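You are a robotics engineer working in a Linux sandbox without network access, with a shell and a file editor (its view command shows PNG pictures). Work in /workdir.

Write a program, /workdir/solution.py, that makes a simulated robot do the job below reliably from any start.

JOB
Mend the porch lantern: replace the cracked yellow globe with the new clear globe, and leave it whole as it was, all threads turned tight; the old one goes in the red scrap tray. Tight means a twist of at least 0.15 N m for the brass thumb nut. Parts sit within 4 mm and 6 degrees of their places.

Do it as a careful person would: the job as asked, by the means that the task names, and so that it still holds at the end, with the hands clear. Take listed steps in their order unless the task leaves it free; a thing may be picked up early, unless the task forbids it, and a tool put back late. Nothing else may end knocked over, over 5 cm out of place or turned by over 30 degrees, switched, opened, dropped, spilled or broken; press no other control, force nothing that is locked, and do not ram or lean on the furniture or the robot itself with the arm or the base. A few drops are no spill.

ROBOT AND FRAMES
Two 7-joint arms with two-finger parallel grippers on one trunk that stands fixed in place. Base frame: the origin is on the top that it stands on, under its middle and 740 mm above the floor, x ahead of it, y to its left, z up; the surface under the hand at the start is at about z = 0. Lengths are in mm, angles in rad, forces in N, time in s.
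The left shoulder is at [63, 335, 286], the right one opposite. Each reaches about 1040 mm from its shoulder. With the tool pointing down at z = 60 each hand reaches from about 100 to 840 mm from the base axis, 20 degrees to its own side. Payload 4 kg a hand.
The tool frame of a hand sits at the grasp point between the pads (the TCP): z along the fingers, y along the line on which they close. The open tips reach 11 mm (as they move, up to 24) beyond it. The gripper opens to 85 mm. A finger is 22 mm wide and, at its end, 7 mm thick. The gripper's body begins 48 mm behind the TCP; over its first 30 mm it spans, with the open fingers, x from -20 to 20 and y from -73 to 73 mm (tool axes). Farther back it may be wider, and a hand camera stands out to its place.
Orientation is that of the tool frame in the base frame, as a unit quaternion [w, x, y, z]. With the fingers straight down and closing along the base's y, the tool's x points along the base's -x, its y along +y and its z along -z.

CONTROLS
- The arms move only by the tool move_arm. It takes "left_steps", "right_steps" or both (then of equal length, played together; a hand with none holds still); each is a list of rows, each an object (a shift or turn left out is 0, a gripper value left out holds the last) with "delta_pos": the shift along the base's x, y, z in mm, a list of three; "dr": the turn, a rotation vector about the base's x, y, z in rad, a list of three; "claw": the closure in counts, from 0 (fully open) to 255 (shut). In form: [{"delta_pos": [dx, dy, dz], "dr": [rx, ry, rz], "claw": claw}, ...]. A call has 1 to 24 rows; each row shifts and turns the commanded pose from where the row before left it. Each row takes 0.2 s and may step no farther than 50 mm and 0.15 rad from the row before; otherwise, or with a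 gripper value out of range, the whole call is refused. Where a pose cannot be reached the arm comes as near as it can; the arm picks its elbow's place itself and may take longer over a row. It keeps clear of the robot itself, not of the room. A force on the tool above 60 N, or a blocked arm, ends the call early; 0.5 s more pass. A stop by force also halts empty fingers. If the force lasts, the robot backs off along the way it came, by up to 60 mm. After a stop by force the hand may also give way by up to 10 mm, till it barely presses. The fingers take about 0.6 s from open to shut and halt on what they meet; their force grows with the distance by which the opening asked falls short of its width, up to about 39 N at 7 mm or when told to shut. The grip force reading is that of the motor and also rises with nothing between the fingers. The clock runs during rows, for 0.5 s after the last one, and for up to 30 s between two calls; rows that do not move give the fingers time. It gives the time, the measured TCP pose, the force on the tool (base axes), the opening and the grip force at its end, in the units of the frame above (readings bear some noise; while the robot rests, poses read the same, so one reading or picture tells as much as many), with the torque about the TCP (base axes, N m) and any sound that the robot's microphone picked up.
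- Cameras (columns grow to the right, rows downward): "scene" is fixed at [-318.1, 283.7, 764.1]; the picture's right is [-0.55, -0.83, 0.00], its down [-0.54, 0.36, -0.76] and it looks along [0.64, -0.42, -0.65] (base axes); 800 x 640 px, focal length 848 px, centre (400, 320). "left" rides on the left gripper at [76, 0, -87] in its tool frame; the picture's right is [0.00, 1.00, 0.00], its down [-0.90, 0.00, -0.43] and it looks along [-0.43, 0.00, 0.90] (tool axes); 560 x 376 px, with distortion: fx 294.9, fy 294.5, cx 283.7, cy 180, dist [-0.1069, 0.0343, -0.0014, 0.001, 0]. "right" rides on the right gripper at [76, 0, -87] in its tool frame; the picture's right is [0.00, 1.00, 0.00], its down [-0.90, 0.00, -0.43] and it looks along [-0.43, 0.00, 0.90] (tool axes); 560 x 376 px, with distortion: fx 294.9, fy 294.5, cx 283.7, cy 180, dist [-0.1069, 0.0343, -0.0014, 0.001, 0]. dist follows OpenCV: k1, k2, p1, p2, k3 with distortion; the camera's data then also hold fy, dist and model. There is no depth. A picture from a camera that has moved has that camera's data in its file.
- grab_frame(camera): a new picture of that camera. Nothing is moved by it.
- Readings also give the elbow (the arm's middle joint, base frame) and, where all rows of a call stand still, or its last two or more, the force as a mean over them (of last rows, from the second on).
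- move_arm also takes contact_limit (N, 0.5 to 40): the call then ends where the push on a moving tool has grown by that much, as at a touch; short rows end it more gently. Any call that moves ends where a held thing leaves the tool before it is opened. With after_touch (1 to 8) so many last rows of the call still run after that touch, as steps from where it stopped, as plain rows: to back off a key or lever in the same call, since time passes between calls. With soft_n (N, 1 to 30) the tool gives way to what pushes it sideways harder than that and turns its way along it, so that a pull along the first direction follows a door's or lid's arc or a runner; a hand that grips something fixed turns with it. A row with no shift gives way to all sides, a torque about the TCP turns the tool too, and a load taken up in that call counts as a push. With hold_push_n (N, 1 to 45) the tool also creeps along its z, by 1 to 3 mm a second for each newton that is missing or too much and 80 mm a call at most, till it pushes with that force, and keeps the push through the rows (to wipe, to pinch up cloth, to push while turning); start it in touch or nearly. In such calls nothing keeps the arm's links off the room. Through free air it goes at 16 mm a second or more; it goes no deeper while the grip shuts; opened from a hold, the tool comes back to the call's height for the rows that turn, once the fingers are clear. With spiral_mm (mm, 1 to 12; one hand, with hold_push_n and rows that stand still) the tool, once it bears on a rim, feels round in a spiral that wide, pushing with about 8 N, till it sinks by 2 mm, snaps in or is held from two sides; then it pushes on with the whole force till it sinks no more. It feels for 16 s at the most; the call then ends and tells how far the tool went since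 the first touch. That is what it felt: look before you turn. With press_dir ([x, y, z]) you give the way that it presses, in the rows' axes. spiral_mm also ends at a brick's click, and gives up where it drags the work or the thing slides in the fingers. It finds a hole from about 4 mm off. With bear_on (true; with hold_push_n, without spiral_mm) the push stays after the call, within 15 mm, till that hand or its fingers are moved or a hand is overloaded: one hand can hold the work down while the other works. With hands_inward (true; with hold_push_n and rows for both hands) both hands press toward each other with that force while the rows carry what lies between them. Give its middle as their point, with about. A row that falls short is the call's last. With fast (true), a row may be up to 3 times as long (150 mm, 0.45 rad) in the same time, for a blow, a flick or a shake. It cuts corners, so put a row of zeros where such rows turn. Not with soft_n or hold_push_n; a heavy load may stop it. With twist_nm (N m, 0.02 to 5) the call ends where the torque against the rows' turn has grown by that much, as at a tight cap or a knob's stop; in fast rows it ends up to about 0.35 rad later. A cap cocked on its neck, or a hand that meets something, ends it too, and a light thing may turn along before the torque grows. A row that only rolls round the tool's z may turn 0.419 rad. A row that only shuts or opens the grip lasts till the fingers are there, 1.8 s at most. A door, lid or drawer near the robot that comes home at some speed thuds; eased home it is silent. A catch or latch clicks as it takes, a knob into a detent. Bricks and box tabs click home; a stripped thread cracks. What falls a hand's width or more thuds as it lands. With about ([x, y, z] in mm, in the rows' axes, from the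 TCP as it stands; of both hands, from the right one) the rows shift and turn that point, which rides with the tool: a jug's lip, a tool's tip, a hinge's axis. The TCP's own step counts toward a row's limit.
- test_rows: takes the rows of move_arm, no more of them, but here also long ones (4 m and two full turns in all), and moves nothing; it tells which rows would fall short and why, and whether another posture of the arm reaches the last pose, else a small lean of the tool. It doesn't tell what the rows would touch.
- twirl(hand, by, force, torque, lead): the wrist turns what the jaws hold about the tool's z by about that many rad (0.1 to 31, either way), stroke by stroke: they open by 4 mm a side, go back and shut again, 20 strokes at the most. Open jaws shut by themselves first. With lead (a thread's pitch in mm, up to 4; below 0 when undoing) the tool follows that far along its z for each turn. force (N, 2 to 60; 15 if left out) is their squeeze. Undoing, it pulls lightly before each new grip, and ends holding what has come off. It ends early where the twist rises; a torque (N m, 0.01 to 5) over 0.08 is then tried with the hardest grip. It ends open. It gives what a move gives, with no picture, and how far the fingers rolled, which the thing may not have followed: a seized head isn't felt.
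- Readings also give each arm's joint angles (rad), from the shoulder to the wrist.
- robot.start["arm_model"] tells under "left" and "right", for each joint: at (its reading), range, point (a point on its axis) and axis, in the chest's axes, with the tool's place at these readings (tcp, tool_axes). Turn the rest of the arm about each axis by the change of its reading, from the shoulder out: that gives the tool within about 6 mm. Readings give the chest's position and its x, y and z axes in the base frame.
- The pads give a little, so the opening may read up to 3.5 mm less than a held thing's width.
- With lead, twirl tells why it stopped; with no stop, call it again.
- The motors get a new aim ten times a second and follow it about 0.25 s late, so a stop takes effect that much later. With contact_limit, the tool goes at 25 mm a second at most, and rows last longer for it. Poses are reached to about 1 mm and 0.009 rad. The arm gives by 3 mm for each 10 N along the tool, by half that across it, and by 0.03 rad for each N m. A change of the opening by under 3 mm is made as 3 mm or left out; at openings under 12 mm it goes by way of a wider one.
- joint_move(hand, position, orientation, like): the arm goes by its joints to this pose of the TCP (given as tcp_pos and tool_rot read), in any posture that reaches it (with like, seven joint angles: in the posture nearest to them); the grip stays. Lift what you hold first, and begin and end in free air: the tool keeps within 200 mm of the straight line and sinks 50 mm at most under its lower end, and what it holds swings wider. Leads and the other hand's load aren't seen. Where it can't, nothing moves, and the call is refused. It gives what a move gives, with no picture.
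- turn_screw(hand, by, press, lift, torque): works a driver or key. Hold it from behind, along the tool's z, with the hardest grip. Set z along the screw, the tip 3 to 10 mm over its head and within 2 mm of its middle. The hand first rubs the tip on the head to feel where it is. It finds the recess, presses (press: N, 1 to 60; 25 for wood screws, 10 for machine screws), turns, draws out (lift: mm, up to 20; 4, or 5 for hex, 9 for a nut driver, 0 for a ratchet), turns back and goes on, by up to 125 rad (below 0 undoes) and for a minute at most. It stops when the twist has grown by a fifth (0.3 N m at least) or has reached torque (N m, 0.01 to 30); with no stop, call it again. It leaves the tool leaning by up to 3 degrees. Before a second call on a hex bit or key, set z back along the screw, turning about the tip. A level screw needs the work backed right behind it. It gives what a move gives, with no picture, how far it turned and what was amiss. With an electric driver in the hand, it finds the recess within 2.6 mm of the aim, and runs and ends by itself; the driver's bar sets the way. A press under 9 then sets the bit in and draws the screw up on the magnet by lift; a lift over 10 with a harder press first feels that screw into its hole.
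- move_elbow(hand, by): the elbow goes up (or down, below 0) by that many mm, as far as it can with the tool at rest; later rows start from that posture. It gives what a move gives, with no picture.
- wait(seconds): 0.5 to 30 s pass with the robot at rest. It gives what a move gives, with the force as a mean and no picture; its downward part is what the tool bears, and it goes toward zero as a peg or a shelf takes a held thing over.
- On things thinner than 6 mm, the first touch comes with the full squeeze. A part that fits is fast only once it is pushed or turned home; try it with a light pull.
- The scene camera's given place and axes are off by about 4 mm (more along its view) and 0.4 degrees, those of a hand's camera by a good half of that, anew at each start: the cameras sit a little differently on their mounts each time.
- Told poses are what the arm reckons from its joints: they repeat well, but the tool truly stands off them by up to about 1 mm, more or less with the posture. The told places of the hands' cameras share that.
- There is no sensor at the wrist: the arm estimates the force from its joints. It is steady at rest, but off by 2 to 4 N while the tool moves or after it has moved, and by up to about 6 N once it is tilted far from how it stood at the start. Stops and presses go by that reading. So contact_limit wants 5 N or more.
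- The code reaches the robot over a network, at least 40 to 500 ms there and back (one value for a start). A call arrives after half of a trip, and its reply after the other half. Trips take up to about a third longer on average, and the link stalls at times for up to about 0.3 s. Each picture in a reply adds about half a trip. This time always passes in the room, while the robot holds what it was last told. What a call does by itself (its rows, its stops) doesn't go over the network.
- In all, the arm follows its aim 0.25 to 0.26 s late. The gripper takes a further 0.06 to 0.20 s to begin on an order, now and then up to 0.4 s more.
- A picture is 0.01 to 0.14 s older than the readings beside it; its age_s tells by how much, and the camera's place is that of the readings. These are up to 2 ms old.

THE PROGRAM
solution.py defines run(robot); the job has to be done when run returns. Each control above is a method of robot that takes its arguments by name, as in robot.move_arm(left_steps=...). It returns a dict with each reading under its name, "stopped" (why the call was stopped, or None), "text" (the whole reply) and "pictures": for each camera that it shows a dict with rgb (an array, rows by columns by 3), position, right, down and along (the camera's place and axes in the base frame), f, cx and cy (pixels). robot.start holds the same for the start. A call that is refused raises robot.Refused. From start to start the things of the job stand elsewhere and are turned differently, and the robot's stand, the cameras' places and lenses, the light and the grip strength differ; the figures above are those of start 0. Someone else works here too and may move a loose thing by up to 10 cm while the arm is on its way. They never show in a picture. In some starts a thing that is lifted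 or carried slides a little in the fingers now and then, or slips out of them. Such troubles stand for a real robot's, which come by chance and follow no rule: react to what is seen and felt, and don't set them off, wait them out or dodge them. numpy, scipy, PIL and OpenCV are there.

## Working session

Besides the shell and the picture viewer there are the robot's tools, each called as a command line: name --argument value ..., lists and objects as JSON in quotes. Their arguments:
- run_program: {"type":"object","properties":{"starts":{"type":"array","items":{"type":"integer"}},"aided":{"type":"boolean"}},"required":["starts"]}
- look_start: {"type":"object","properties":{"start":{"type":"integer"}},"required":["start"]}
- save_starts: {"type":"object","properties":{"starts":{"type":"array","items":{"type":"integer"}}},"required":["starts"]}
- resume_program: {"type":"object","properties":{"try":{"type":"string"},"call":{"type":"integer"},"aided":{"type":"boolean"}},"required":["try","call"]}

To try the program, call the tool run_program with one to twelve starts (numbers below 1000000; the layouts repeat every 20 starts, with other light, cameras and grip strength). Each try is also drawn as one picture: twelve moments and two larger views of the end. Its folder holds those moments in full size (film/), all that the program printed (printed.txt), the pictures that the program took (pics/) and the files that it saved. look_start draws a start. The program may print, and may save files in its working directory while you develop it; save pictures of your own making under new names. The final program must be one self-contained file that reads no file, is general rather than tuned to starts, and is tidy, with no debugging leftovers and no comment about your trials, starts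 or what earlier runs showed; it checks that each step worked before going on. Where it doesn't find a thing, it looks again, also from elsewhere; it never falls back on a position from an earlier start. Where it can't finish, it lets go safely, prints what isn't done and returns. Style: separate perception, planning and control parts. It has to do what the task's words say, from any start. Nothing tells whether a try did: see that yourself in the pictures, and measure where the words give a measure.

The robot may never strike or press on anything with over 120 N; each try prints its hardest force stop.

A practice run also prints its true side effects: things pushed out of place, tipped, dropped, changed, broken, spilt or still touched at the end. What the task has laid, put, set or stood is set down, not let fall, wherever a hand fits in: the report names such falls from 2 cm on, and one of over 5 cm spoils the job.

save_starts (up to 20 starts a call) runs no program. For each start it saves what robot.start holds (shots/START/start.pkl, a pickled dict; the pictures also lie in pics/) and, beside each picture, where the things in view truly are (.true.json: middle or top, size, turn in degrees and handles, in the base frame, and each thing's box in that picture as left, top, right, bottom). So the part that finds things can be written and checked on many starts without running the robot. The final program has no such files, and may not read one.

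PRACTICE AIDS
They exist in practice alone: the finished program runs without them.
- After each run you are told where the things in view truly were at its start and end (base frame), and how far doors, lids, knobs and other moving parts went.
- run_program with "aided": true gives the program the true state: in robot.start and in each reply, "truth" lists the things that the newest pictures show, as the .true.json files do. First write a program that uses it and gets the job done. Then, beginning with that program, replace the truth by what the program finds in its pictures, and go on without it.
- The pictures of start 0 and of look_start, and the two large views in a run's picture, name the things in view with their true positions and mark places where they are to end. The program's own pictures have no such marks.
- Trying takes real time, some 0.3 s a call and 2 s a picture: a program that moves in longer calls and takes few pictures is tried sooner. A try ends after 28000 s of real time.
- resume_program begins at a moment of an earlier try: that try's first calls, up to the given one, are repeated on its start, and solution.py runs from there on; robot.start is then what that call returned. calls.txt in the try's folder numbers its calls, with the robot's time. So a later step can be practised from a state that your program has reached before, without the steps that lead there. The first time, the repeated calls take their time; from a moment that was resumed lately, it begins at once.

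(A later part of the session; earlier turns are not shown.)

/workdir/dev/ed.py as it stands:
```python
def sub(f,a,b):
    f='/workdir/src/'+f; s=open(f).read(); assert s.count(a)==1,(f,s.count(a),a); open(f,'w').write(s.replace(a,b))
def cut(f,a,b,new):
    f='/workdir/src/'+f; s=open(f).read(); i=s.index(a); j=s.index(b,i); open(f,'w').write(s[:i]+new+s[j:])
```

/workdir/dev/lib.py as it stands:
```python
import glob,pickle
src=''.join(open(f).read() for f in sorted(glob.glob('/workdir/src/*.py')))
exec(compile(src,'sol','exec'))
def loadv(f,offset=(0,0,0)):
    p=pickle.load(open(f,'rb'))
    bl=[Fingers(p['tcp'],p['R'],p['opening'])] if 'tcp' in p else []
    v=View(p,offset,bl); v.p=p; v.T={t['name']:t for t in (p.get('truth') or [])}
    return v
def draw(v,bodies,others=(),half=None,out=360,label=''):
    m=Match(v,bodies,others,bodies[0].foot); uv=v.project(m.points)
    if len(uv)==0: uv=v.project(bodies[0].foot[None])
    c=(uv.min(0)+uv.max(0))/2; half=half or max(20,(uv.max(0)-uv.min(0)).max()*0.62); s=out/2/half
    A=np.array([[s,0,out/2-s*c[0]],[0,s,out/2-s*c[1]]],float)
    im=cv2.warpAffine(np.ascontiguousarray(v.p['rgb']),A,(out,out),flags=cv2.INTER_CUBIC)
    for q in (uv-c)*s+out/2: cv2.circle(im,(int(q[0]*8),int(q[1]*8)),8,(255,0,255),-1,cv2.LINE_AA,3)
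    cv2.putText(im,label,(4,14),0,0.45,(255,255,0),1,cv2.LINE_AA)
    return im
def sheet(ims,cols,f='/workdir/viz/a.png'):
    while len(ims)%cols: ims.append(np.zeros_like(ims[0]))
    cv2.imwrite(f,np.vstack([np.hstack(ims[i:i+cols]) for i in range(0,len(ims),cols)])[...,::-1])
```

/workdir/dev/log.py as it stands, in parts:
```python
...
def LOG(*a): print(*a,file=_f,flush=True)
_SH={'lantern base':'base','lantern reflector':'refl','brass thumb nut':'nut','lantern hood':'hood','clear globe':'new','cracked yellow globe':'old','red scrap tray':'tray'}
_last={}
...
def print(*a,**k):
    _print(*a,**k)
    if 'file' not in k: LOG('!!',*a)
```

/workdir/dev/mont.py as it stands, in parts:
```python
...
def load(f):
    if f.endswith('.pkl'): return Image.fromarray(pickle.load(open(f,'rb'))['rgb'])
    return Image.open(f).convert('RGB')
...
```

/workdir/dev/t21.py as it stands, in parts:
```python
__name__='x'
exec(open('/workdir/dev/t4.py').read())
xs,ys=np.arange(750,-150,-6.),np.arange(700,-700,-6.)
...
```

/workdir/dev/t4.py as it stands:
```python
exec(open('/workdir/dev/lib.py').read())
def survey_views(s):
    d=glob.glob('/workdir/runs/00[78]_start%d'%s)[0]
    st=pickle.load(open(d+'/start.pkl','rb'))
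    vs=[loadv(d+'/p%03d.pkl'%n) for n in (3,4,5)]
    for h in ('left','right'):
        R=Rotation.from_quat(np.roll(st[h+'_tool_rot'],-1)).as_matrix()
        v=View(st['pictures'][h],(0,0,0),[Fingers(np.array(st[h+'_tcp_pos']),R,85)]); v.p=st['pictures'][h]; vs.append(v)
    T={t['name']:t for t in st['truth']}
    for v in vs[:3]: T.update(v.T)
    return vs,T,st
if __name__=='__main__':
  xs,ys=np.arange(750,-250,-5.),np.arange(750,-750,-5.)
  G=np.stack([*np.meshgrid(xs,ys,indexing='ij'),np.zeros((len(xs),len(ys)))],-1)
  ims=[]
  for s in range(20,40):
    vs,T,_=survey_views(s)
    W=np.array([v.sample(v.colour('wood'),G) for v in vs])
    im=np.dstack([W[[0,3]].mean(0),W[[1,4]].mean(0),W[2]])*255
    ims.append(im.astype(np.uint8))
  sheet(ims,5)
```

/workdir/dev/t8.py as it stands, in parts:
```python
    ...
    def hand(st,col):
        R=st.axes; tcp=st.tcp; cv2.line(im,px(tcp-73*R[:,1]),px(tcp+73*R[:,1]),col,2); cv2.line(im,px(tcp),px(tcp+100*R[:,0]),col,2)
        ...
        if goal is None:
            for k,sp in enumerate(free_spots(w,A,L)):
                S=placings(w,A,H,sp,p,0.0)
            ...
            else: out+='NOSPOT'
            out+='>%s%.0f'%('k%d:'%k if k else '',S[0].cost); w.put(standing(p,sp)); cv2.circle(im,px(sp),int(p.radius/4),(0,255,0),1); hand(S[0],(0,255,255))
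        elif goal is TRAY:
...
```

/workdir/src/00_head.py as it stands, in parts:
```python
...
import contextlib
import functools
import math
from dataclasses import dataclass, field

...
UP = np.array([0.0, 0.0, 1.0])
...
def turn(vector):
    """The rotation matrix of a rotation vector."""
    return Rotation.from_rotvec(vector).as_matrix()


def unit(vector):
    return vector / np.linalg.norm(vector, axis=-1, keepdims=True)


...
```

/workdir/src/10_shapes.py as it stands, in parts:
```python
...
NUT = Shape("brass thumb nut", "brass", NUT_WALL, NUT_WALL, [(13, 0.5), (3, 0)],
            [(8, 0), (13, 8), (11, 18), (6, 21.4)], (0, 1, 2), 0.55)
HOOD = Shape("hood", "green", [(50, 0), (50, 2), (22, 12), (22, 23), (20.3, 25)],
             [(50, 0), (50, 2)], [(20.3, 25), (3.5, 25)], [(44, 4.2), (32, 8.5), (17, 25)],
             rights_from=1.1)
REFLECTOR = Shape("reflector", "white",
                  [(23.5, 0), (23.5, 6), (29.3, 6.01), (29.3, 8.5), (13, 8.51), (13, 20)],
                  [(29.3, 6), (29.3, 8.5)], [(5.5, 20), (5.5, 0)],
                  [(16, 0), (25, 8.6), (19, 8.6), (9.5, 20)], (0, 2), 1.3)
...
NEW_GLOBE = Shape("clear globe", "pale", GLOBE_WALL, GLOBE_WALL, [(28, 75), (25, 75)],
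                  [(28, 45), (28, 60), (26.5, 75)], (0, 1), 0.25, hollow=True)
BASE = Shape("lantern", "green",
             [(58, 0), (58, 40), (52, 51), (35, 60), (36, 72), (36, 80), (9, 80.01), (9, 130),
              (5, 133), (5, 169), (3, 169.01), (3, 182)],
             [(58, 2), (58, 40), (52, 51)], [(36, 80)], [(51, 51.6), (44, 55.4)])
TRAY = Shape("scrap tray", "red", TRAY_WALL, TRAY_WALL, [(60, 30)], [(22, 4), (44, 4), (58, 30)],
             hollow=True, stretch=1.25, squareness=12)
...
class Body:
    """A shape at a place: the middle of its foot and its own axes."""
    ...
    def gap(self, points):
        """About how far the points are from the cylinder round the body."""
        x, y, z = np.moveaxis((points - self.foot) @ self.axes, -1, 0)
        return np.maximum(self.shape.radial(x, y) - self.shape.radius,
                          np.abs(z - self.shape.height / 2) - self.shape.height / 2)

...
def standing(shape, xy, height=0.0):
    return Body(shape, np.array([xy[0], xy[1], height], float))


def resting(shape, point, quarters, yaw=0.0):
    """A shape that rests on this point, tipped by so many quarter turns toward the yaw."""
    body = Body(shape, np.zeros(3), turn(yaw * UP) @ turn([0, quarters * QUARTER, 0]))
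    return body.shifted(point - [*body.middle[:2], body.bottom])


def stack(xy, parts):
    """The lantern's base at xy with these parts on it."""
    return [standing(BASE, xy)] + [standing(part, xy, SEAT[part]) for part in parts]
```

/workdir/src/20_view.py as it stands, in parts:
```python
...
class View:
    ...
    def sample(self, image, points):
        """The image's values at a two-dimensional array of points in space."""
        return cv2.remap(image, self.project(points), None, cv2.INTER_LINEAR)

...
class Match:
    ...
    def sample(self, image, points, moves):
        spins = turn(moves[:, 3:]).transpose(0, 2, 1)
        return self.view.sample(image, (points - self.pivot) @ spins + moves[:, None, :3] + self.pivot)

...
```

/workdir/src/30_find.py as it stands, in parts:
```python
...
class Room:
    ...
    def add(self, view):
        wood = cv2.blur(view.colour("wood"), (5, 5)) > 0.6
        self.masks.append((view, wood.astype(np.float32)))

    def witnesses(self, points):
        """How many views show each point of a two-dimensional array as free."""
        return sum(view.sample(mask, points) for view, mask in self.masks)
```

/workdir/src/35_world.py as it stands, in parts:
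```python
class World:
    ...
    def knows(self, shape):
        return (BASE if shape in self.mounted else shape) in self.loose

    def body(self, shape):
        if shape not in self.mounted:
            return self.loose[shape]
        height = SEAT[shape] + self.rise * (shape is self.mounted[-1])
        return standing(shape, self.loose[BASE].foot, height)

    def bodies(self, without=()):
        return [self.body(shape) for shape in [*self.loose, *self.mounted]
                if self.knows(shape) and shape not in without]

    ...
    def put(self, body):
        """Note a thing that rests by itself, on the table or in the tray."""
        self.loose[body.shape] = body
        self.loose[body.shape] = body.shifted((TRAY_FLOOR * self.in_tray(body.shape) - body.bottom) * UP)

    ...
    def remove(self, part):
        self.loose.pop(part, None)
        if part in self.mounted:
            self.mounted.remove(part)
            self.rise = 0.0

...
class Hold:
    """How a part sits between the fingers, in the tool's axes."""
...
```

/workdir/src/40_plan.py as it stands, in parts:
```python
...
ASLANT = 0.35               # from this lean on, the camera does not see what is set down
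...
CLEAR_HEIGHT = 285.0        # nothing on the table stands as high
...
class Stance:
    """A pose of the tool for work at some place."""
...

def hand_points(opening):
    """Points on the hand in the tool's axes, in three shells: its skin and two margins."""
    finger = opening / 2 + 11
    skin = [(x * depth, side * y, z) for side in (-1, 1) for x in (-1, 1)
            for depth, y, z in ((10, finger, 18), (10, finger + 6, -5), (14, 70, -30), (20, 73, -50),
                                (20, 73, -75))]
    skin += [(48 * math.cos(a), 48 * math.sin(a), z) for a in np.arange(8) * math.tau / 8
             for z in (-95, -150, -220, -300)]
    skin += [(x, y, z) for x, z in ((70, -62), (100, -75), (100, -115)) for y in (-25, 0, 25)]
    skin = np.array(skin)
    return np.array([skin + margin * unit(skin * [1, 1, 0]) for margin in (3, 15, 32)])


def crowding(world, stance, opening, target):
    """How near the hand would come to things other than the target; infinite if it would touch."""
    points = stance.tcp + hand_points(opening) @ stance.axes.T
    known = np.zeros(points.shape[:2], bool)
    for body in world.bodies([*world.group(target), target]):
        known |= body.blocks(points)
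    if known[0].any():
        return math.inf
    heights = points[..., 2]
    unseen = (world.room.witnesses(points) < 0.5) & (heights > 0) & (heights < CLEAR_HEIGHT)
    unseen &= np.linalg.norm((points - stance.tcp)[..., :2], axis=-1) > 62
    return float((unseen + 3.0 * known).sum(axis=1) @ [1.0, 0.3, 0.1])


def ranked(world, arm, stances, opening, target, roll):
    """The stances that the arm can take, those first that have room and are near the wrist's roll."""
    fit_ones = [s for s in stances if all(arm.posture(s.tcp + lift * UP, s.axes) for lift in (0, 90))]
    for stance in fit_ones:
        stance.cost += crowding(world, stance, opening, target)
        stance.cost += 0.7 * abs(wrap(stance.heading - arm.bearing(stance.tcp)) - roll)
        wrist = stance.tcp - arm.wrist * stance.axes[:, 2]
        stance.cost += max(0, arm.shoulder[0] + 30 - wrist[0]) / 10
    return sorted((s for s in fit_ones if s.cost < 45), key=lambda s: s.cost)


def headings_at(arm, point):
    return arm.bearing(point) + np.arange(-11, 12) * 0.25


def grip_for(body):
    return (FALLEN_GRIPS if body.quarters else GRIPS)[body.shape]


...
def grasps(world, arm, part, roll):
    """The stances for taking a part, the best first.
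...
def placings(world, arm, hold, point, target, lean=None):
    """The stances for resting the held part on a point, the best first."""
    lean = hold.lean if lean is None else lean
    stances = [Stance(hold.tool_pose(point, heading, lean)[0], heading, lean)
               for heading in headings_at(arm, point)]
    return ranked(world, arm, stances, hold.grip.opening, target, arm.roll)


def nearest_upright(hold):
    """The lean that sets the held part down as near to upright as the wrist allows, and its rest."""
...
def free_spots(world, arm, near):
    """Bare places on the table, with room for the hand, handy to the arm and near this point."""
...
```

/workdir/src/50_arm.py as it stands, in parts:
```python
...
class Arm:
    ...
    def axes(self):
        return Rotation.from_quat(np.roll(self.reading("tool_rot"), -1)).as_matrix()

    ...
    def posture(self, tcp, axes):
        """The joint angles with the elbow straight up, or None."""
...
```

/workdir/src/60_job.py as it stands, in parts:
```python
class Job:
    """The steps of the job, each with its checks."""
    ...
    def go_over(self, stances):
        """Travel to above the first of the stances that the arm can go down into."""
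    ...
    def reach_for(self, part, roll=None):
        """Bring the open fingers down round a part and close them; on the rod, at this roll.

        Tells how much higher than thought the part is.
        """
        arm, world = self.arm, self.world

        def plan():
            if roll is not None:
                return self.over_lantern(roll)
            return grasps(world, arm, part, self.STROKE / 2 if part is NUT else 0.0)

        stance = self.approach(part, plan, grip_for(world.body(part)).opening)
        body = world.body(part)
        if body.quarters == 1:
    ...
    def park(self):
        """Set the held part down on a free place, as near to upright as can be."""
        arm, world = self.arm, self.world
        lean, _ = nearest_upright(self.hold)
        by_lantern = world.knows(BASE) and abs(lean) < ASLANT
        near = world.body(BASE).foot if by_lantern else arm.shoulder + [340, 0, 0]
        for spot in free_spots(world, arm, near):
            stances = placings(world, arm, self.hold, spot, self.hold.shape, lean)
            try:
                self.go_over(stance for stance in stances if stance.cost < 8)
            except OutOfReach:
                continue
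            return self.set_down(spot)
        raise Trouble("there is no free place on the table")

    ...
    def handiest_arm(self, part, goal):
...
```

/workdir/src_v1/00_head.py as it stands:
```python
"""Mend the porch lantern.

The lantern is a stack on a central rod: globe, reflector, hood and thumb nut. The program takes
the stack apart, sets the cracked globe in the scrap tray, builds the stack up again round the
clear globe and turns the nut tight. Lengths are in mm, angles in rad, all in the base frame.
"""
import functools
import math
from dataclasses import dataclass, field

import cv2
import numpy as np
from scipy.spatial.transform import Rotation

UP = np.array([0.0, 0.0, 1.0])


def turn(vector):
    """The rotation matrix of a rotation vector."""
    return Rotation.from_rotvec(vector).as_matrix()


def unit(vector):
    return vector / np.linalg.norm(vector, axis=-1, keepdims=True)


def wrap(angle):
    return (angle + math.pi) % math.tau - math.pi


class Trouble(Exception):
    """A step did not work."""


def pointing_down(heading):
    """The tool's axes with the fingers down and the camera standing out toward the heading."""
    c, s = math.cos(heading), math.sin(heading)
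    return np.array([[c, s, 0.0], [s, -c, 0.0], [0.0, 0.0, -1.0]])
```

View /workdir/viz/a.png

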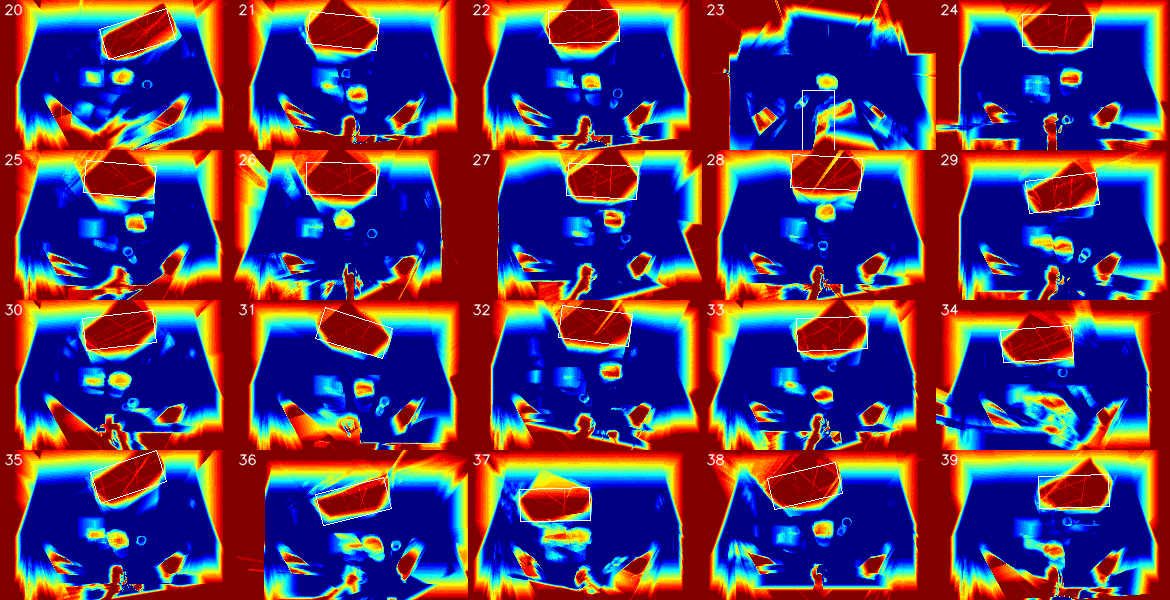

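```bash
cd /workdir && cat > /tmp/e.py <<'EOF'
exec(open('/workdir/dev/ed.py').read())
sub('40_plan.py','for z in (-95, -150, -220, -300)]','for z in (-95, -150, -200, -250, -300, -350)]')
cut('40_plan.py','''    heights = points[..., 2]''','''def ranked(''','''    # Room that no camera has seen is most likely taken where it stands on more such room.
    columns = points.reshape(-1, 1, 3) * [1, 1, 0] + np.outer(np.linspace(15, 255, 7), UP)
    towering = world.room.unseen(columns).mean(axis=1).reshape(known.shape) ** 4
    doubt = (world.room.unseen(points) + 3 * towering) * (points[..., 2] < CLEAR_HEIGHT)
    doubt *= np.linalg.norm((points - stance.tcp)[..., :2], axis=-1) > 62
    return float((doubt + 3.0 * known).sum(axis=1) @ [1.0, 0.3, 0.1])


''')
sub('30_find.py','''        return sum(view.sample(mask, points) for view, mask in self.masks)
''','''        return sum(view.sample(mask, points) for view, mask in self.masks)

    def unseen(self, points):
        return self.witnesses(points) < 0.5
''')
EOF
python3 dev/t8.py > /tmp/t8_old.txt; python3 /tmp/e.py; python3 dev/t8.py > /tmp/t8_new.txt; paste -d'\n' /tmp/t8_old.txt /tmp/t8_new.txt
```

```text
20  l3>0 l1>0 l1>0 l0>1 l0>0 l0>1 l0>1 l0>3 5.7s
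20  l3>0 l1>0 l1>0 l0>1 l0>0 l0>1 l0>1 l0>3 10.7s
21  l2>0 l2>0 l2>0 l1>1 l1>0 r0>3 l0>2 l0>2 7.1s
21  l2>0 l2>0 l2>0 l1>3 l1>0 r0>3 l0>2 l0>2 10.1s
22  l1>0 l0>0 l0>0 l0>1 l0>0 r0>0 l0>0 r0>3 6.5s
22  l1>1 l1>0 l0>0 l0>1 l0>0 r0>0 l0>1 r0>3 10.6s
23  l0>0 l0>0 l0>0 l0>8 r0>0 r0>0 l0>0 l0>0 7.5s
23  l0>0 l1>0 l0>0 l0>13 r1>0 r0>0 l0>1 l0>0 11.6s
24  r1>0 r1>0 r0>0 r0>0 l6>0 l0>0 r0>1 r0>1 6.8s
24  r1>0 r1>0 r1>0 r1>1 l6>1 l0>1 r0>1 r0>1 10.6s
25  r2>0 r2>0 r1>0 r1>1 r1>1 r0>1 r0>2 r0>2 7.5s
25  r2>1 r2>0 r1>0 r1>0 r1>1 r0>1 r0>1 r1>2 9.7s
26  l4>0 l2>0 l2>0 r2>1 r0>2 l0>2 r0>2 l0>4 6.9s
26  l4>0 l2>0 l2>0 r2>1 r0>2 l0>2 r0>2 l0>4 9.7s
27  r4>0 r4>0 r3>0 r4>0 l0>3 r0>3 r0>4 r0>4 6.9s
27  r4>0 r5>0 r5>0 r5>2 l1>5 r0>5 r0>5 r0>4 9.1s
28  r5>0 r4>0 r3>0 r2>1 r0>3 r0>3 r0>4 r0>5 7.7s
28  r5>1 r4>0 r3>1 r3>1 r1>3 r1>3 r0>4 r0>5 10.7s
29  l4>1 l3>0 l2>4 l2>1 l0>2 l4>3 l0>3 l1>3 7.1s
29  l4>1 l4>0 l3>k1:0 l3>4 l1>3 l0>3 l0>4 l1>4 8.8s
30  l2>0 l0>0 l0>1 l0>1 l1>0 r1>1 l0>0 l0>1 7.3s
30  l2>0 l1>0 l1>1 l0>2 l2>0 r1>1 l0>1 l0>2 10.0s
31  l1>1 l1>0 l1>1 r1>0 l1>1 l0>1 l0>1 l1>1 7.0s
31  l1>1 l1>0 l1>1 r1>1 l1>1 l0>1 l0>1 l1>1 8.7s
32  r0>0 r2>0 r2>1 r2>0 r0>2 r1>2 r0>2 r0>0 7.6s
32  r1>0 r2>0 r2>2 r2>1 r1>2 r2>2 r0>2 r0>1 9.2s
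33  l0>0 l1>0 l1>0 r0>1 r3>0 l0>1 l0>1 l0>0 7.0s
33  l0>0 l1>0 l1>0 r1>2 r4>0 l0>1 l0>1 l0>0 10.1s
34  r7>0 r3>0 r3>1 r2>1 r2>3 r0>3 r0>3 r0>6 7.4s
34  r7>0 r6>0 r5>1 r4>2 r4>5 r0>5 r0>6 r0>6 10.2s
35  l3>0 l2>1 l1>0 l1>2 l0>1 l0>1 r1>3 l0>3 7.1s
35  l3>0 l2>1 l1>0 l1>4 l0>1 l0>2 r1>3 l0>3 9.9s
36  l4>0 l4>3 l2>0 l2>1 l2>1 l0>2 l2>4 l0>4 6.9s
36  l6>0 l5>4 l2>1 l4>3 l2>2 l2>3 l2>5 l0>6 9.9s
37  r4>0 r5>0 r4>0 r4>5 l4>4 r0>4 r0>5 r0>4 7.6s
37  r6>0 r6>0 r6>0 r4>11 l7>4 r0>6 r0>6 r0>6 9.9s
38  l2>0 l1>0 l1>0 r0>0 r0>0 r0>2 l0>1 l0>2 7.5s
38  l2>0 l1>0 l1>0 r0>0 r1>0 r0>2 l0>1 l0>2 10.2s
39  r6>0 r4>5 r2>2 r4>1 r4>4 r2>3 r4>6 r0>6 7.3s
39  r6>0 r5>6 r3>3 r5>1 r5>5 r3>4 r5>6 r0>6 9.9s
```

View /workdir/viz/a.png

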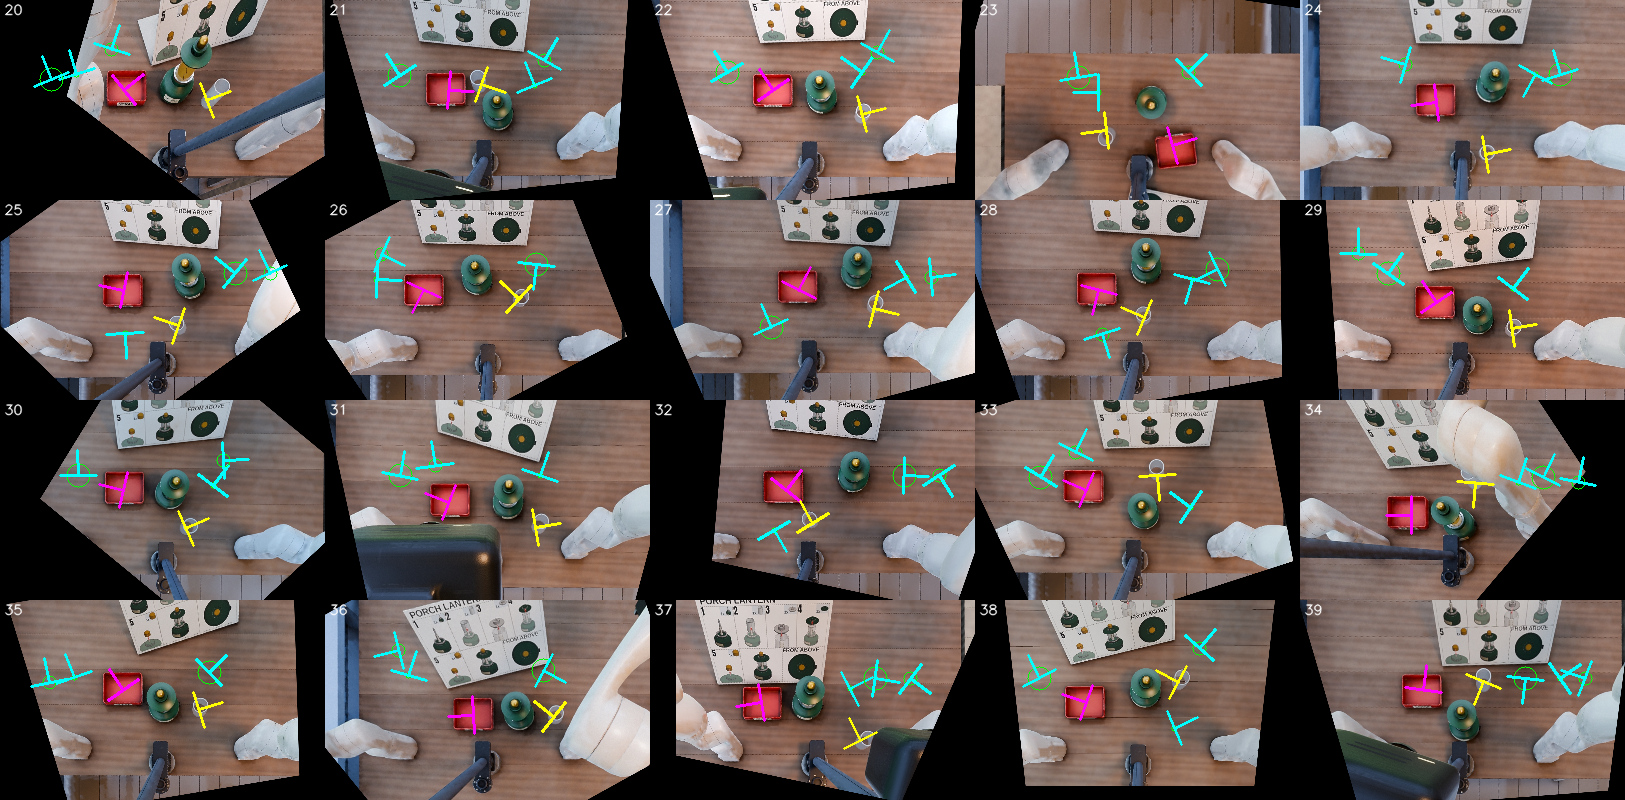

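```bash
cd /workdir && cat > dev/t22.py <<'EOF'
__name__='x'
exec(open('/workdir/dev/t4.py').read())
import types,json
from multiprocessing import Pool
def leaf(s):
    for f in glob.glob('/workdir/shots/%d/pics/*true.json'%(s%20)):
        J=json.load(open(f)); J=J if isinstance(J,list) else J['things']
        for t in J:
            if 'leaf' in t['name']: return t
def tent(t):
    u,v=np.meshgrid(np.linspace(-210,210,60),np.linspace(-1,1,61)); R=turn(UP*np.radians(t['yaw']))
    return np.stack([u,v*96,265*(1-abs(v))],-1).reshape(-1,3)@R.T+[*t['centre'][:2],0]
def clear(st,P,opening):
    q=(P-st.tcp)@st.axes; best=1e9
    for h in (0,40,80,120,200):   # the way down
        q=(P-st.tcp-h*UP)@st.axes
        d=np.hypot(np.hypot(q[:,0],q[:,1]),q[:,2]-np.clip(q[:,2],-310,-95))-48
        g=np.linalg.norm(q-np.clip(q,[-20,-73,-78],[20,73,-10]),axis=1); c=np.linalg.norm(q-np.clip(q,[50,-25,-115],[100,25,-62]),axis=1)
        best=min(best,d.min(),g.min(),c.min())
    return best
def one(s):
    vs,T,st=survey_views(s); rng=np.random.default_rng(s); t=leaf(s)
    if not t: return []
    P=tent(t); J=Job(types.SimpleNamespace(start=st)); w=J.world
    for v in vs: w.room.add(v)
    w.loose[BASE]=standing(BASE,T['lantern hood']['centre'])
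    w.loose[TRAY]=Body(TRAY,np.array([*T['scrap']['top'][:2],0.]),turn(UP*np.radians(T['scrap']['yaw'])))
    w.mounted=[NEW_GLOBE,REFLECTOR,HOOD]; out=[]
    for k in range(5):
        while 1:
            xy=rng.uniform([150,-450],[520,450])
            if min(b.gap(np.array([*xy,5.])) for b in w.bodies())>25 and np.linalg.norm(P[P[:,2]<120,:2]-xy,axis=1).min()>25 and abs(((np.array([*xy,0])-t['centre'])@turn(UP*np.radians(t['yaw'])))[1])>96 or False: 
                if np.linalg.norm(w.fixtures-xy,axis=1).min()>100: break
        w.put(resting(NUT,np.array([*xy,0.]),rng.integers(1,3),rng.uniform(-3,3))); w.fallen.add(NUT)
        try: A=J.arm=J.handiest_arm(NUT,None)
        except Trouble: out.append((s,'NONE',xy.round())); continue
        g=grasps(w,A,NUT,2.7)[0]; b=w.body(NUT)
        if b.quarters==1: w.put(resting(NUT,b.middle,1,g.heading)); b=w.body(NUT)
        H=Hold(b,grip_for(b),g.tcp,g.axes); w.remove(NUT); A.aim,A.aim_axes=g.tcp,g.axes; lean,q=nearest_upright(H)
        for n,sp in enumerate(free_spots(w,A,A.shoulder+[340,0,0])):
            S=placings(w,A,H,sp,NUT,lean)
            if S and S[0].cost<8: break
        else: out.append((s,'NOSPOT')); continue
        out.append((s,A.hand[0],xy.round(),'Q%d'%b.quarters,'grasp l%.2f c%.0f clear %.0f'%(g.lean,g.cost,clear(g,P,46)),'| spot',n,sp[:2].round(),'l%.2f c%.1f clear %.0f'%(lean,S[0].cost,clear(S[0],P,46)),min(clear(g,P,46),clear(S[0],P,46))))
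    return out
with Pool(2) as p: R=sum(p.map(one,range(20,40)),[])
for r in R:
    if len(r)<5 or r[-1]<50 or r[6]>2 or int(r[4].split()[2][1:])>18: print(*r)
print(len(R))
EOF
time python3 dev/t22.py
```

```text
Traceback (most recent call last):
  File "/workdir/dev/t22.py", line 46, in <module>
    with Pool(2) as p: R=sum(p.map(one,range(20,40)),[])
                             ~~~~~^^^^^^^^^^^^^^^^^^
_pickle.PicklingError: Can't pickle <function one at 0x7f9865046480>: import of module 'x' failed

real	0m1.314s
user	0m1.139s
sys	0m0.179s
```

```bash
cd /workdir && sed -i "s/^import types,json/import types,json; __name__='__main__'/" dev/t22.py && time python3 dev/t22.py
```

```text
20 l [187. 438.] Q1 grasp l-0.50 c23 clear 378 | spot 0 [340. 350.] l1.07 c7.7 clear 8 7.5776294734712195
20 l [ 250. -178.] Q2 grasp l-0.50 c2 clear 117 | spot 0 [340. 350.] l1.07 c7.1 clear 7 7.24599671349246
21 l [439.  95.] Q1 grasp l-0.50 c23 clear 10 | spot 3 [280. 510.] l1.07 c7.5 clear 79 9.883415204778226
21 l [383. 433.] Q2 grasp l-0.50 c3 clear 110 | spot 3 [280. 510.] l1.07 c7.2 clear 78 77.70211167835814
21 l [192. 412.] Q2 grasp l-0.50 c2 clear 236 | spot 3 [280. 510.] l1.07 c6.0 clear 78 77.70372225119013
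21 l [399. 443.] Q2 grasp l-0.50 c3 clear 76 | spot 3 [280. 510.] l1.07 c7.1 clear 78 76.25188562956869
24 r [363.   6.] Q1 grasp l-0.50 c25 clear 49 | spot 0 [ 340. -310.] l1.07 c3.9 clear 68 48.56185706050639
25 r [ 209. -450.] Q1 grasp l-0.25 c9 clear 269 | spot 6 [ 340. -470.] l1.20 c6.9 clear 64 64.39556363593924
25 l [ 151. -276.] Q1 grasp l-0.50 c22 clear 234 | spot 1 [320. 450.] l1.07 c7.0 clear 83 82.80130354139425
25 r [ 441. -341.] Q1 grasp l-0.25 c8 clear 41 | spot 8 [ 480. -310.] l1.20 c5.0 clear 75 41.33678346656278
25 r [ 441. -318.] Q1 grasp l-0.25 c8 clear 28 | spot 6 [ 340. -470.] l1.20 c7.2 clear 64 27.63877824916088
25 l [371. 261.] Q1 grasp l-0.25 c11 clear 40 | spot 1 [320. 450.] l1.20 c4.7 clear 182 39.53474924565391
26 NONE [451.  44.]
26 r [213.  49.] Q1 grasp l-0.50 c23 clear 225 | spot 1 [ 340. -230.] l1.07 c4.2 clear 78 77.76312080719714
26 l [277. 416.] Q1 grasp l-0.50 c2 clear 162 | spot 1 [180. -70.] l1.07 c3.8 clear 41 41.19277955041315
26 l [ 225. -218.] Q1 grasp l-0.50 c5 clear 202 | spot 1 [180. -70.] l1.07 c2.7 clear 41 41.19277955041319
27 r [217. 324.] Q1 grasp l-0.50 c4 clear 213 | spot 1 [ 340. -450.] l1.07 c5.9 clear 21 21.08666830509057
27 r [442. -44.] Q2 grasp l-0.50 c10 clear 39 | spot 2 [120. 150.] l1.07 c0.8 clear 142 38.72603796153578
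28 r [ 440. -154.] Q2 grasp l-0.50 c10 clear 21 | spot 1 [ 340. -250.] l1.07 c5.8 clear 59 20.90681116842212
29 r [ 342. -211.] Q2 grasp l-0.50 c4 clear 21 | spot 2 [ 260. -530.] l1.07 c3.4 clear 113 21.072522205855012
29 r [ 296. -108.] Q1 grasp l0.00 c15 clear 69 | spot 0 [ 320. -210.] l1.20 c1.3 clear 29 29.260523815784808
29 r [238. 259.] Q1 grasp l-0.25 c9 clear 142 | spot 0 [ 320. -210.] l1.20 c0.6 clear 30 30.025230422877137
30 r [425.   6.] Q2 grasp l-0.50 c26 clear 23 | spot 0 [ 320. -210.] l1.07 c0.4 clear 68 22.696827403351108
30 r [185. 419.] Q1 grasp l-0.50 c25 clear 212 | spot 0 [ 320. -210.] l1.07 c3.2 clear 68 68.21933165908371
31 r [399. -25.] Q1 grasp l-0.25 c12 clear 19 | spot 1 [ 340. -230.] l1.20 c2.6 clear 0 0.0
31 l [ 169. -291.] Q2 grasp l-0.50 c1 clear 130 | spot 1 [320. 450.] l1.07 c1.9 clear 31 31.272542913204305
31 l [ 188. -194.] Q1 grasp l-0.25 c12 clear 197 | spot 1 [320. 450.] l1.20 c4.7 clear 11 11.102422555069943
31 l [462. 357.] Q1 grasp l-0.25 c14 clear 86 | spot 1 [320. 450.] l1.20 c3.6 clear 11 11.102422555069943
31 l [385.  86.] Q2 grasp l-0.50 c2 clear 46 | spot 1 [320. 450.] l1.07 c1.6 clear 31 31.286283737225475
33 r [ 351. -268.] Q2 grasp l-0.50 c1 clear 60 | spot 0 [ 320. -210.] l1.07 c2.2 clear 7 7.0377960372784045
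34 r [329. 260.] Q1 grasp l-0.50 c2 clear 19 | spot 0 [ 280. -150.] l1.07 c5.5 clear 51 18.814318291175294
34 r [216. 332.] Q1 grasp l0.00 c20 clear 118 | spot 0 [ 280. -150.] l1.20 c0.2 clear 66 66.3463009036311
35 r [ 186. -449.] Q1 grasp l-0.50 c23 clear 261 | spot 0 [ 320. -210.] l1.07 c0.7 clear 82 82.43769548176698
36 l [ 241. -322.] Q2 grasp l-0.50 c1 clear 46 | spot 5 [320. 470.] l1.07 c5.6 clear 37 37.12365371521972
36 l [ 230. -198.] Q1 grasp l-0.50 c7 clear 93 | spot 5 [320. 470.] l1.07 c7.0 clear 37 36.75397331374134
36 l [ 329. -208.] Q1 grasp l0.00 c22 clear 12 | spot 1 [340. 390.] l1.20 c3.3 clear 18 11.903363598516124
36 l [ 384. -431.] Q2 grasp l-0.50 c0 clear 42 | spot 5 [320. 470.] l1.07 c6.2 clear 37 37.12738824106637
36 l [ 357. -203.] Q1 grasp l-0.50 c25 clear 0 | spot 5 [320. 470.] l1.07 c7.4 clear 37 0.0
37 l [ 292. -426.] Q1 grasp l0.25 c22 clear 314 | spot 0 [ 180. -150.] l0.25 c0.5 clear 122 122.27688804891345
38 r [398. -91.] Q1 grasp l-0.50 c27 clear 27 | spot 1 [ 320. -210.] l1.07 c4.0 clear 92 27.029105070577472
38 r [343. 112.] Q1 grasp l-0.25 c31 clear 76 | spot 0 [ 340. -310.] l1.20 c3.9 clear 145 75.69705368865178
39 l [336.  35.] Q2 grasp l-0.50 c8 clear 26 | spot 1 [320. 450.] l1.07 c2.6 clear 132 26.22623688272823
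39 l [364. 262.] Q1 grasp l-0.50 c13 clear 79 | spot 0 [340. 350.] l1.07 c7.0 clear 10 10.397508072232675
39 l [235. 396.] Q1 grasp l-0.50 c7 clear 335 | spot 0 [340. 350.] l1.07 c5.0 clear 10 10.397508072232668
95
real	2m6.417s
user	3m55.897s
sys	0m1.144s
```

```bash
cd /workdir && cat > /tmp/e.py <<'EOF'
exec(open('/workdir/dev/ed.py').read())
sub('40_plan.py','''def hand_points(opening):
    """Points on the hand in the tool's axes, in three shells: its skin and two margins."""
''','''def hand_points(opening, lean):
    """Points on the hand in the tool's axes, in three shells: its skin and two margins.

    The margins are wider round a wrist that leans out over the table.
    """
''')
sub('40_plan.py','''    return np.array([skin + margin * unit(skin * [1, 1, 0]) for margin in (3, 15, 32)])
''','''    outward = unit(skin * [1, 1, 0]) * (1 + abs(math.sin(lean)) * np.abs(skin[:, 2:]) / 130)
    return np.array([skin + margin * outward for margin in (3, 15, 32)])
''')
sub('40_plan.py','hand_points(opening) @','hand_points(opening, stance.lean) @')
sub('00_head.py','import functools\n','import functools\nimport itertools\n')
s=open('/workdir/src/40_plan.py').read()
s=s.rstrip('\n')+'''


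def parkings(world, arm, hold):
    """Free spots for the held part, each with its stances, the best first."""
    lean, _ = nearest_upright(hold)
    by_lantern = world.knows(BASE) and abs(lean) < ASLANT
    near = world.body(BASE).foot if by_lantern else arm.shoulder + [340, 0, 0]
    choices = []
    for rank, spot in enumerate(itertools.islice(free_spots(world, arm, near), 12)):
        if stances := placings(world, arm, hold, spot, hold.shape, lean):
            choices.append((stances[0].cost + rank * (1.5 if by_lantern else 0.4), spot, stances))
    return [(spot, stances) for _, spot, stances in sorted(choices, key=lambda choice: choice[0])]


'''
open('/workdir/src/40_plan.py','w').write(s)
cut('60_job.py','''        arm, world = self.arm, self.world
        lean, _ = nearest_upright''','''            except OutOfReach:
                continue''','''        for spot, stances in parkings(self.world, self.arm, self.hold):
            try:
                self.go_over(stance for stance in stances if stance.cost < stances[0].cost + 5)
''')
s=open('/workdir/dev/t22.py').read()
i=s.index("        for n,sp in enumerate(free_spots"); j=s.index("        out.append((s,A.hand[0]")
s=s[:i]+"        PK=parkings(w,A,H); n=0\n        if not PK: out.append((s,'NOSPOT')); continue\n        sp,S=PK[0]\n"+s[j:]
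s=s.replace("r[-1]<50 or r[6]>2 or int(r[4].split()[2][1:])>18","r[-1]<40 or float(r[8].split()[1][1:])>8")
open('/workdir/dev/t22.py','w').write(s)
s=open('/workdir/dev/t8.py').read()
i=s.index("            for k,sp in enumerate(free_spots"); j=s.index("            out+='>%s%.0f'")
s=s[:i]+"            sp,S=parkings(w,A,H)[0]; k=0\n"+s[j:]
open('/workdir/dev/t8.py','w').write(s)
EOF
python3 /tmp/e.py; python3 dev/chk.py | grep -v "unused local"; time python3 dev/t22.py
```

```text
1625 lines
20 r [187. 438.] Q1 grasp l-0.50 c29 clear 260 | spot 0 [ 340. -230.] l1.07 c11.1 clear 51 51.365122647447656
21 l [439.  95.] Q1 grasp l-0.50 c25 clear 10 | spot 0 [380. -30.] l1.07 c4.3 clear 37 9.883415204778226
21 l [383. 433.] Q2 grasp l-0.50 c3 clear 110 | spot 0 [380. -30.] l1.07 c4.1 clear 39 38.65879479490147
21 l [192. 412.] Q2 grasp l-0.50 c2 clear 210 | spot 0 [380. -30.] l1.07 c3.1 clear 39 38.667243889280286
21 l [399. 443.] Q2 grasp l-0.50 c4 clear 100 | spot 0 [380. -30.] l1.07 c4.1 clear 39 38.66183791503796
25 r [ 441. -318.] Q1 grasp l-0.25 c10 clear 28 | spot 0 [ 400. -510.] l1.20 c3.2 clear 130 27.63877824916088
25 l [371. 261.] Q1 grasp l-0.25 c12 clear 40 | spot 0 [280. 510.] l1.20 c2.2 clear 169 39.53474924565391
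26 NONE [451.  44.]
27 r [442. -44.] Q2 grasp l-0.50 c11 clear 39 | spot 0 [120. 150.] l1.07 c1.4 clear 142 38.72603796153578
28 r [ 440. -154.] Q2 grasp l-0.50 c11 clear 21 | spot 0 [180. -70.] l1.07 c2.8 clear 273 20.90681116842212
29 r [ 342. -211.] Q2 grasp l-0.50 c6 clear 30 | spot 0 [ 260. -530.] l1.07 c4.8 clear 113 29.85600410171133
29 r [ 296. -108.] Q1 grasp l0.00 c15 clear 69 | spot 0 [ 320. -210.] l1.20 c1.3 clear 29 29.260523815784808
29 r [238. 259.] Q1 grasp l-0.25 c9 clear 142 | spot 0 [ 320. -210.] l1.20 c0.6 clear 30 30.025230422877137
30 r [425.   6.] Q2 grasp l-0.50 c26 clear 23 | spot 0 [ 320. -210.] l1.07 c1.3 clear 68 22.696827403351108
31 r [399. -25.] Q1 grasp l-0.25 c13 clear 19 | spot 0 [ 340. -230.] l1.20 c4.8 clear 63 19.384808648893966
31 l [385.  86.] Q2 grasp l-0.50 c2 clear 46 | spot 0 [320. 450.] l1.07 c5.3 clear 31 31.286283737225475
33 r [ 351. -268.] Q2 grasp l-0.50 c1 clear 60 | spot 0 [ 320. -210.] l1.07 c5.6 clear 7 7.0377960372784045
34 r [329. 260.] Q1 grasp l-0.50 c2 clear 19 | spot 0 [ 280. -150.] l1.07 c7.3 clear 22 18.814318291175294
34 l [343. 418.] Q2 grasp l-0.50 c4 clear 118 | spot 0 [340.  10.] l1.07 c4.6 clear 27 26.74980066968755
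34 l [ 193. -101.] Q2 grasp l-0.50 c3 clear 93 | spot 0 [340.  10.] l1.07 c5.3 clear 27 26.758561260053487
34 l [ 184. -169.] Q1 grasp l-0.50 c4 clear 109 | spot 0 [340.  10.] l1.07 c4.7 clear 25 24.631726226061605
36 l [ 241. -322.] Q2 grasp l-0.50 c1 clear 47 | spot 0 [460. 390.] l1.07 c8.8 clear -3 -3.3073878085474604
36 l [ 230. -198.] Q1 grasp l-0.50 c9 clear 93 | spot 0 [460. 390.] l1.07 c9.0 clear -4 -3.658055682364271
36 l [ 329. -208.] Q1 grasp l0.00 c22 clear 12 | spot 0 [340. 390.] l1.20 c6.3 clear 18 11.903363598516124
36 l [ 384. -431.] Q2 grasp l-0.50 c0 clear 42 | spot 0 [460. 390.] l1.07 c9.7 clear -3 -3.3054797947553993
36 l [ 357. -203.] Q1 grasp l-0.50 c25 clear 0 | spot 0 [460. 390.] l1.07 c9.4 clear -4 -3.658055682364271
38 r [398. -91.] Q1 grasp l-0.50 c27 clear 27 | spot 0 [ 320. -450.] l1.07 c2.7 clear 84 27.029105070577472
39 l [336.  35.] Q2 grasp l-0.50 c8 clear 26 | spot 0 [320. 450.] l1.07 c3.4 clear 132 26.22623688272823
95
real	2m32.171s
user	4m48.734s
sys	0m1.096s
```

```bash
cd /workdir && cat > dev/t23.py <<'EOF'
exec(open('/workdir/dev/t22.py').read().split('def one(')[0])
for s,hand,sp in ((33,1,(320,-210)),(36,0,(460,390))):
    vs,T,st=survey_views(s); t=leaf(s); P=tent(t); J=Job(types.SimpleNamespace(start=st)); w=J.world; print(t['centre'],t['yaw'])
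    for v in vs: w.room.add(v)
    w.loose[BASE]=standing(BASE,T['lantern hood']['centre'])
    w.loose[TRAY]=Body(TRAY,np.array([*T['scrap']['top'][:2],0.]),turn(UP*np.radians(T['scrap']['yaw'])))
    w.mounted=[NEW_GLOBE,REFLECTOR,HOOD]; A=J.arms[hand]
    for h in headings_at(A,sp):
        S=Stance(np.array([*sp,25.]),h,1.07); ok=all(A.posture(S.tcp+l*UP,S.axes) for l in (0,90))
        pts=S.tcp+hand_points(46,1.07)@S.axes.T
        u=(w.room.unseen(pts)*(pts[...,2]<285)*(np.linalg.norm((pts-S.tcp)[...,:2],axis=-1)>62)).sum(1)
        if ok: print(s,'%.2f'%h,(S.tcp-310*S.axes[:,2]).round(),'cost %.1f'%crowding(w,S,46,NUT),u,'clear %.0f'%clear(S,P,46))
EOF
python3 dev/t23.py
```

```text
[547.0, -78.0, 133.0] -88.0
33 -1.82 [386.  54. 174.] cost 35.6 [11 12 18] clear 56
33 -1.57 [319.  62. 174.] cost 6.0 [ 1  4 13] clear 63
33 2.43 [ 526. -387.  174.] cost 4.6 [ 0  3 12] clear 9
33 2.68 [ 564. -331.  174.] cost 36.0 [ 7 15 15] clear -36
[441.0, -17.0, 133.0] -76.0
36 -2.35 [651. 583. 174.] cost 179.2 [35 35 36] clear 137
36 -2.10 [598. 625. 174.] cost 194.6 [35 36 34] clear 154
36 -1.85 [535. 651. 174.] cost 200.5 [36 36 32] clear 171
36 -1.60 [468. 662. 174.] cost 205.6 [37 37 32] clear 182
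36 -1.35 [401. 655. 174.] cost 199.6 [36 36 31] clear 180
36 -0.60 [236. 544. 174.] cost 102.4 [19 19 20] clear 131
36 0.90 [291. 177. 174.] cost 8.4 [ 0  7 13] clear -2
36 1.65 [481. 119. 174.] cost 78.6 [21 23 16] clear -14
36 1.90 [548. 133. 174.] cost 34.8 [11 22 23] clear 26
36 2.15 [609. 162. 174.] cost 48.5 [21 18 17] clear 61
36 2.40 [660. 206. 174.] cost 85.9 [24 27 23] clear 77
36 2.65 [700. 261. 174.] cost 118.1 [28 28 26] clear 86
```

```bash
cd /workdir && cat > /tmp/e.py <<'EOF'
exec(open('/workdir/dev/ed.py').read())
cut('40_plan.py','''    doubt = (world.room''','''def ranked(''','''    counts = np.linalg.norm((points - stance.tcp)[..., :2], axis=-1) > 62
    counts &= points[..., 2] < CLEAR_HEIGHT
    doubtful = (world.room.unseen(points) & counts) + 3.0 * known
    return float(doubtful.sum(axis=1) @ [1.0, 0.3, 0.1] + (towering * counts).sum(axis=1) @ [3, 2.5, 1])


''')
EOF
python3 /tmp/e.py; python3 dev/t22.py; python3 dev/t8.py
```

```text
21 l [439.  95.] Q1 grasp l-0.50 c36 clear 10 | spot 0 [380. -30.] l1.07 c4.9 clear 37 9.883415204778226
21 l [383. 433.] Q2 grasp l-0.50 c3 clear 110 | spot 0 [380. -30.] l1.07 c4.5 clear 39 38.65879479490147
21 l [192. 412.] Q2 grasp l-0.50 c2 clear 210 | spot 0 [380. -30.] l1.07 c3.5 clear 39 38.667243889280286
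21 l [399. 443.] Q2 grasp l-0.50 c4 clear 100 | spot 0 [380. -30.] l1.07 c4.5 clear 39 38.66183791503796
25 r [ 441. -318.] Q1 grasp l-0.25 c11 clear 23 | spot 0 [ 400. -510.] l1.20 c3.7 clear 130 23.010687817037468
25 l [371. 261.] Q1 grasp l-0.25 c12 clear 40 | spot 0 [280. 510.] l1.20 c2.3 clear 169 39.53474924565391
26 NONE [451.  44.]
27 r [442. -44.] Q2 grasp l-0.50 c15 clear 39 | spot 0 [120. 150.] l1.07 c1.5 clear 142 38.72603796153578
28 l [ 440. -154.] Q2 grasp l-0.50 c5 clear 34 | spot 0 [ 140. -150.] l1.07 c2.6 clear 278 33.64992033624369
29 r [ 342. -211.] Q2 grasp l-0.50 c7 clear 13 | spot 0 [ 260. -530.] l1.07 c3.3 clear 113 12.84400737121092
29 r [ 296. -108.] Q1 grasp l0.00 c15 clear 69 | spot 0 [ 320. -210.] l1.20 c1.4 clear 29 29.260523815784808
29 r [238. 259.] Q1 grasp l-0.25 c11 clear 142 | spot 0 [ 320. -210.] l1.20 c0.8 clear 30 30.025230422877137
30 r [425.   6.] Q2 grasp l-0.25 c35 clear 28 | spot 0 [ 320. -210.] l1.20 c2.7 clear 63 28.289787561407078
31 r [399. -25.] Q1 grasp l-0.25 c17 clear 19 | spot 0 [ 280. -530.] l1.20 c3.4 clear 62 19.384808648893966
33 r [ 351. -268.] Q2 grasp l-0.50 c2 clear 52 | spot 0 [ 320. -210.] l1.07 c11.0 clear 7 7.0337139522778
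34 r [329. 260.] Q1 grasp l-0.50 c2 clear 19 | spot 0 [ 360. -150.] l1.07 c6.0 clear 11 10.834517884465964
34 l [343. 418.] Q2 grasp l-0.50 c6 clear 118 | spot 0 [340.  10.] l1.07 c6.7 clear 27 26.74980066968755
34 l [ 193. -101.] Q2 grasp l-0.50 c4 clear 93 | spot 0 [340.  10.] l1.07 c7.4 clear 27 26.758561260053487
34 l [ 184. -169.] Q1 grasp l-0.50 c6 clear 109 | spot 0 [340.  10.] l1.07 c7.0 clear 25 24.631726226061605
36 l [ 241. -322.] Q2 grasp l-0.50 c1 clear 47 | spot 0 [460. 470.] l1.07 c15.6 clear -1 -0.5224448465303624
36 l [ 230. -198.] Q1 grasp l-0.50 c10 clear 93 | spot 0 [460. 470.] l1.07 c15.4 clear -0 -0.03790711283945569
36 l [ 329. -208.] Q1 grasp l0.00 c26 clear 12 | spot 0 [340. 390.] l1.20 c9.0 clear 18 11.903363598516124
36 l [ 384. -431.] Q2 grasp l-0.50 c1 clear 42 | spot 0 [460. 470.] l1.07 c16.4 clear -1 -0.5214394377924236
36 l [ 357. -203.] Q1 grasp l-0.50 c25 clear 0 | spot 0 [460. 470.] l1.07 c15.8 clear -0 -0.0379071128394628
38 r [398. -91.] Q1 grasp l-0.50 c27 clear 27 | spot 0 [ 320. -450.] l1.07 c3.2 clear 84 27.029105070577472
39 l [336.  35.] Q2 grasp l-0.50 c10 clear 26 | spot 0 [320. 450.] l1.07 c3.7 clear 132 26.22623688272823
95
20  l3>0 l2>0 l1>0 l1>1 l0>1 l0>1 l0>2 l0>3 10.8s
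21  l2>0 l3>0 l3>0 l1>4 l1>1 r0>3 l0>3 l0>2 10.9s
22  l1>1 l1>0 l1>0 l0>2 l0>0 r0>0 l0>1 r0>3 11.6s
23  l0>0 l1>0 l1>0 l1>18 r1>0 r0>0 l0>1 l0>0 11.3s
24  r2>0 r2>0 r1>0 r1>1 l6>1 l0>1 r0>2 r0>2 11.2s
25  r2>1 r2>0 r1>0 r1>0 r1>1 r0>1 r0>2 r1>2 11.0s
26  l4>0 l2>0 l2>0 r2>2 r0>2 l0>2 r0>3 l0>4 12.1s
27  r4>0 r7>0 r7>0 r6>2 l1>6 r0>7 r0>7 r0>4 9.9s
28  r5>1 r5>0 r3>1 r3>2 r1>3 r1>3 r0>5 r0>5 11.6s
29  l4>1 l5>0 l4>0 l5>4 l1>5 l0>4 l0>5 l1>4 11.6s
30  l2>0 l1>0 l1>1 l0>2 l2>1 r1>1 l0>1 l0>2 11.1s
31  l1>1 l1>0 l1>1 r1>1 l1>1 l0>2 l0>1 l2>1 11.8s
32  r1>0 r3>0 r3>2 r3>1 r1>2 r2>3 r0>3 r0>1 12.3s
33  l0>0 l2>0 l2>1 r1>4 r5>0 l0>2 l0>2 l0>0 12.8s
34  r7>0 r8>0 r8>1 r7>3 r5>8 r1>8 r0>8 r0>7 12.8s
35  l3>0 l2>1 l2>0 l2>6 l0>2 l0>2 r1>4 l0>3 10.7s
36  l6>0 l5>0 l3>7 l4>4 l3>3 l5>3 l1>5 l0>6 9.0s
37  r7>0 r7>0 r7>0 r5>17 l8L-0.2>2 r0>7 r0>7 r0>7 10.5s
38  l2>0 l2>0 l1>0 r1>0 r1>1 r0>2 l0>1 l0>2 10.4s
39  r6>0 r6>0 r4>1 r6>2 r5>6 r1>4 l0>8 r0>6 11.3s
```

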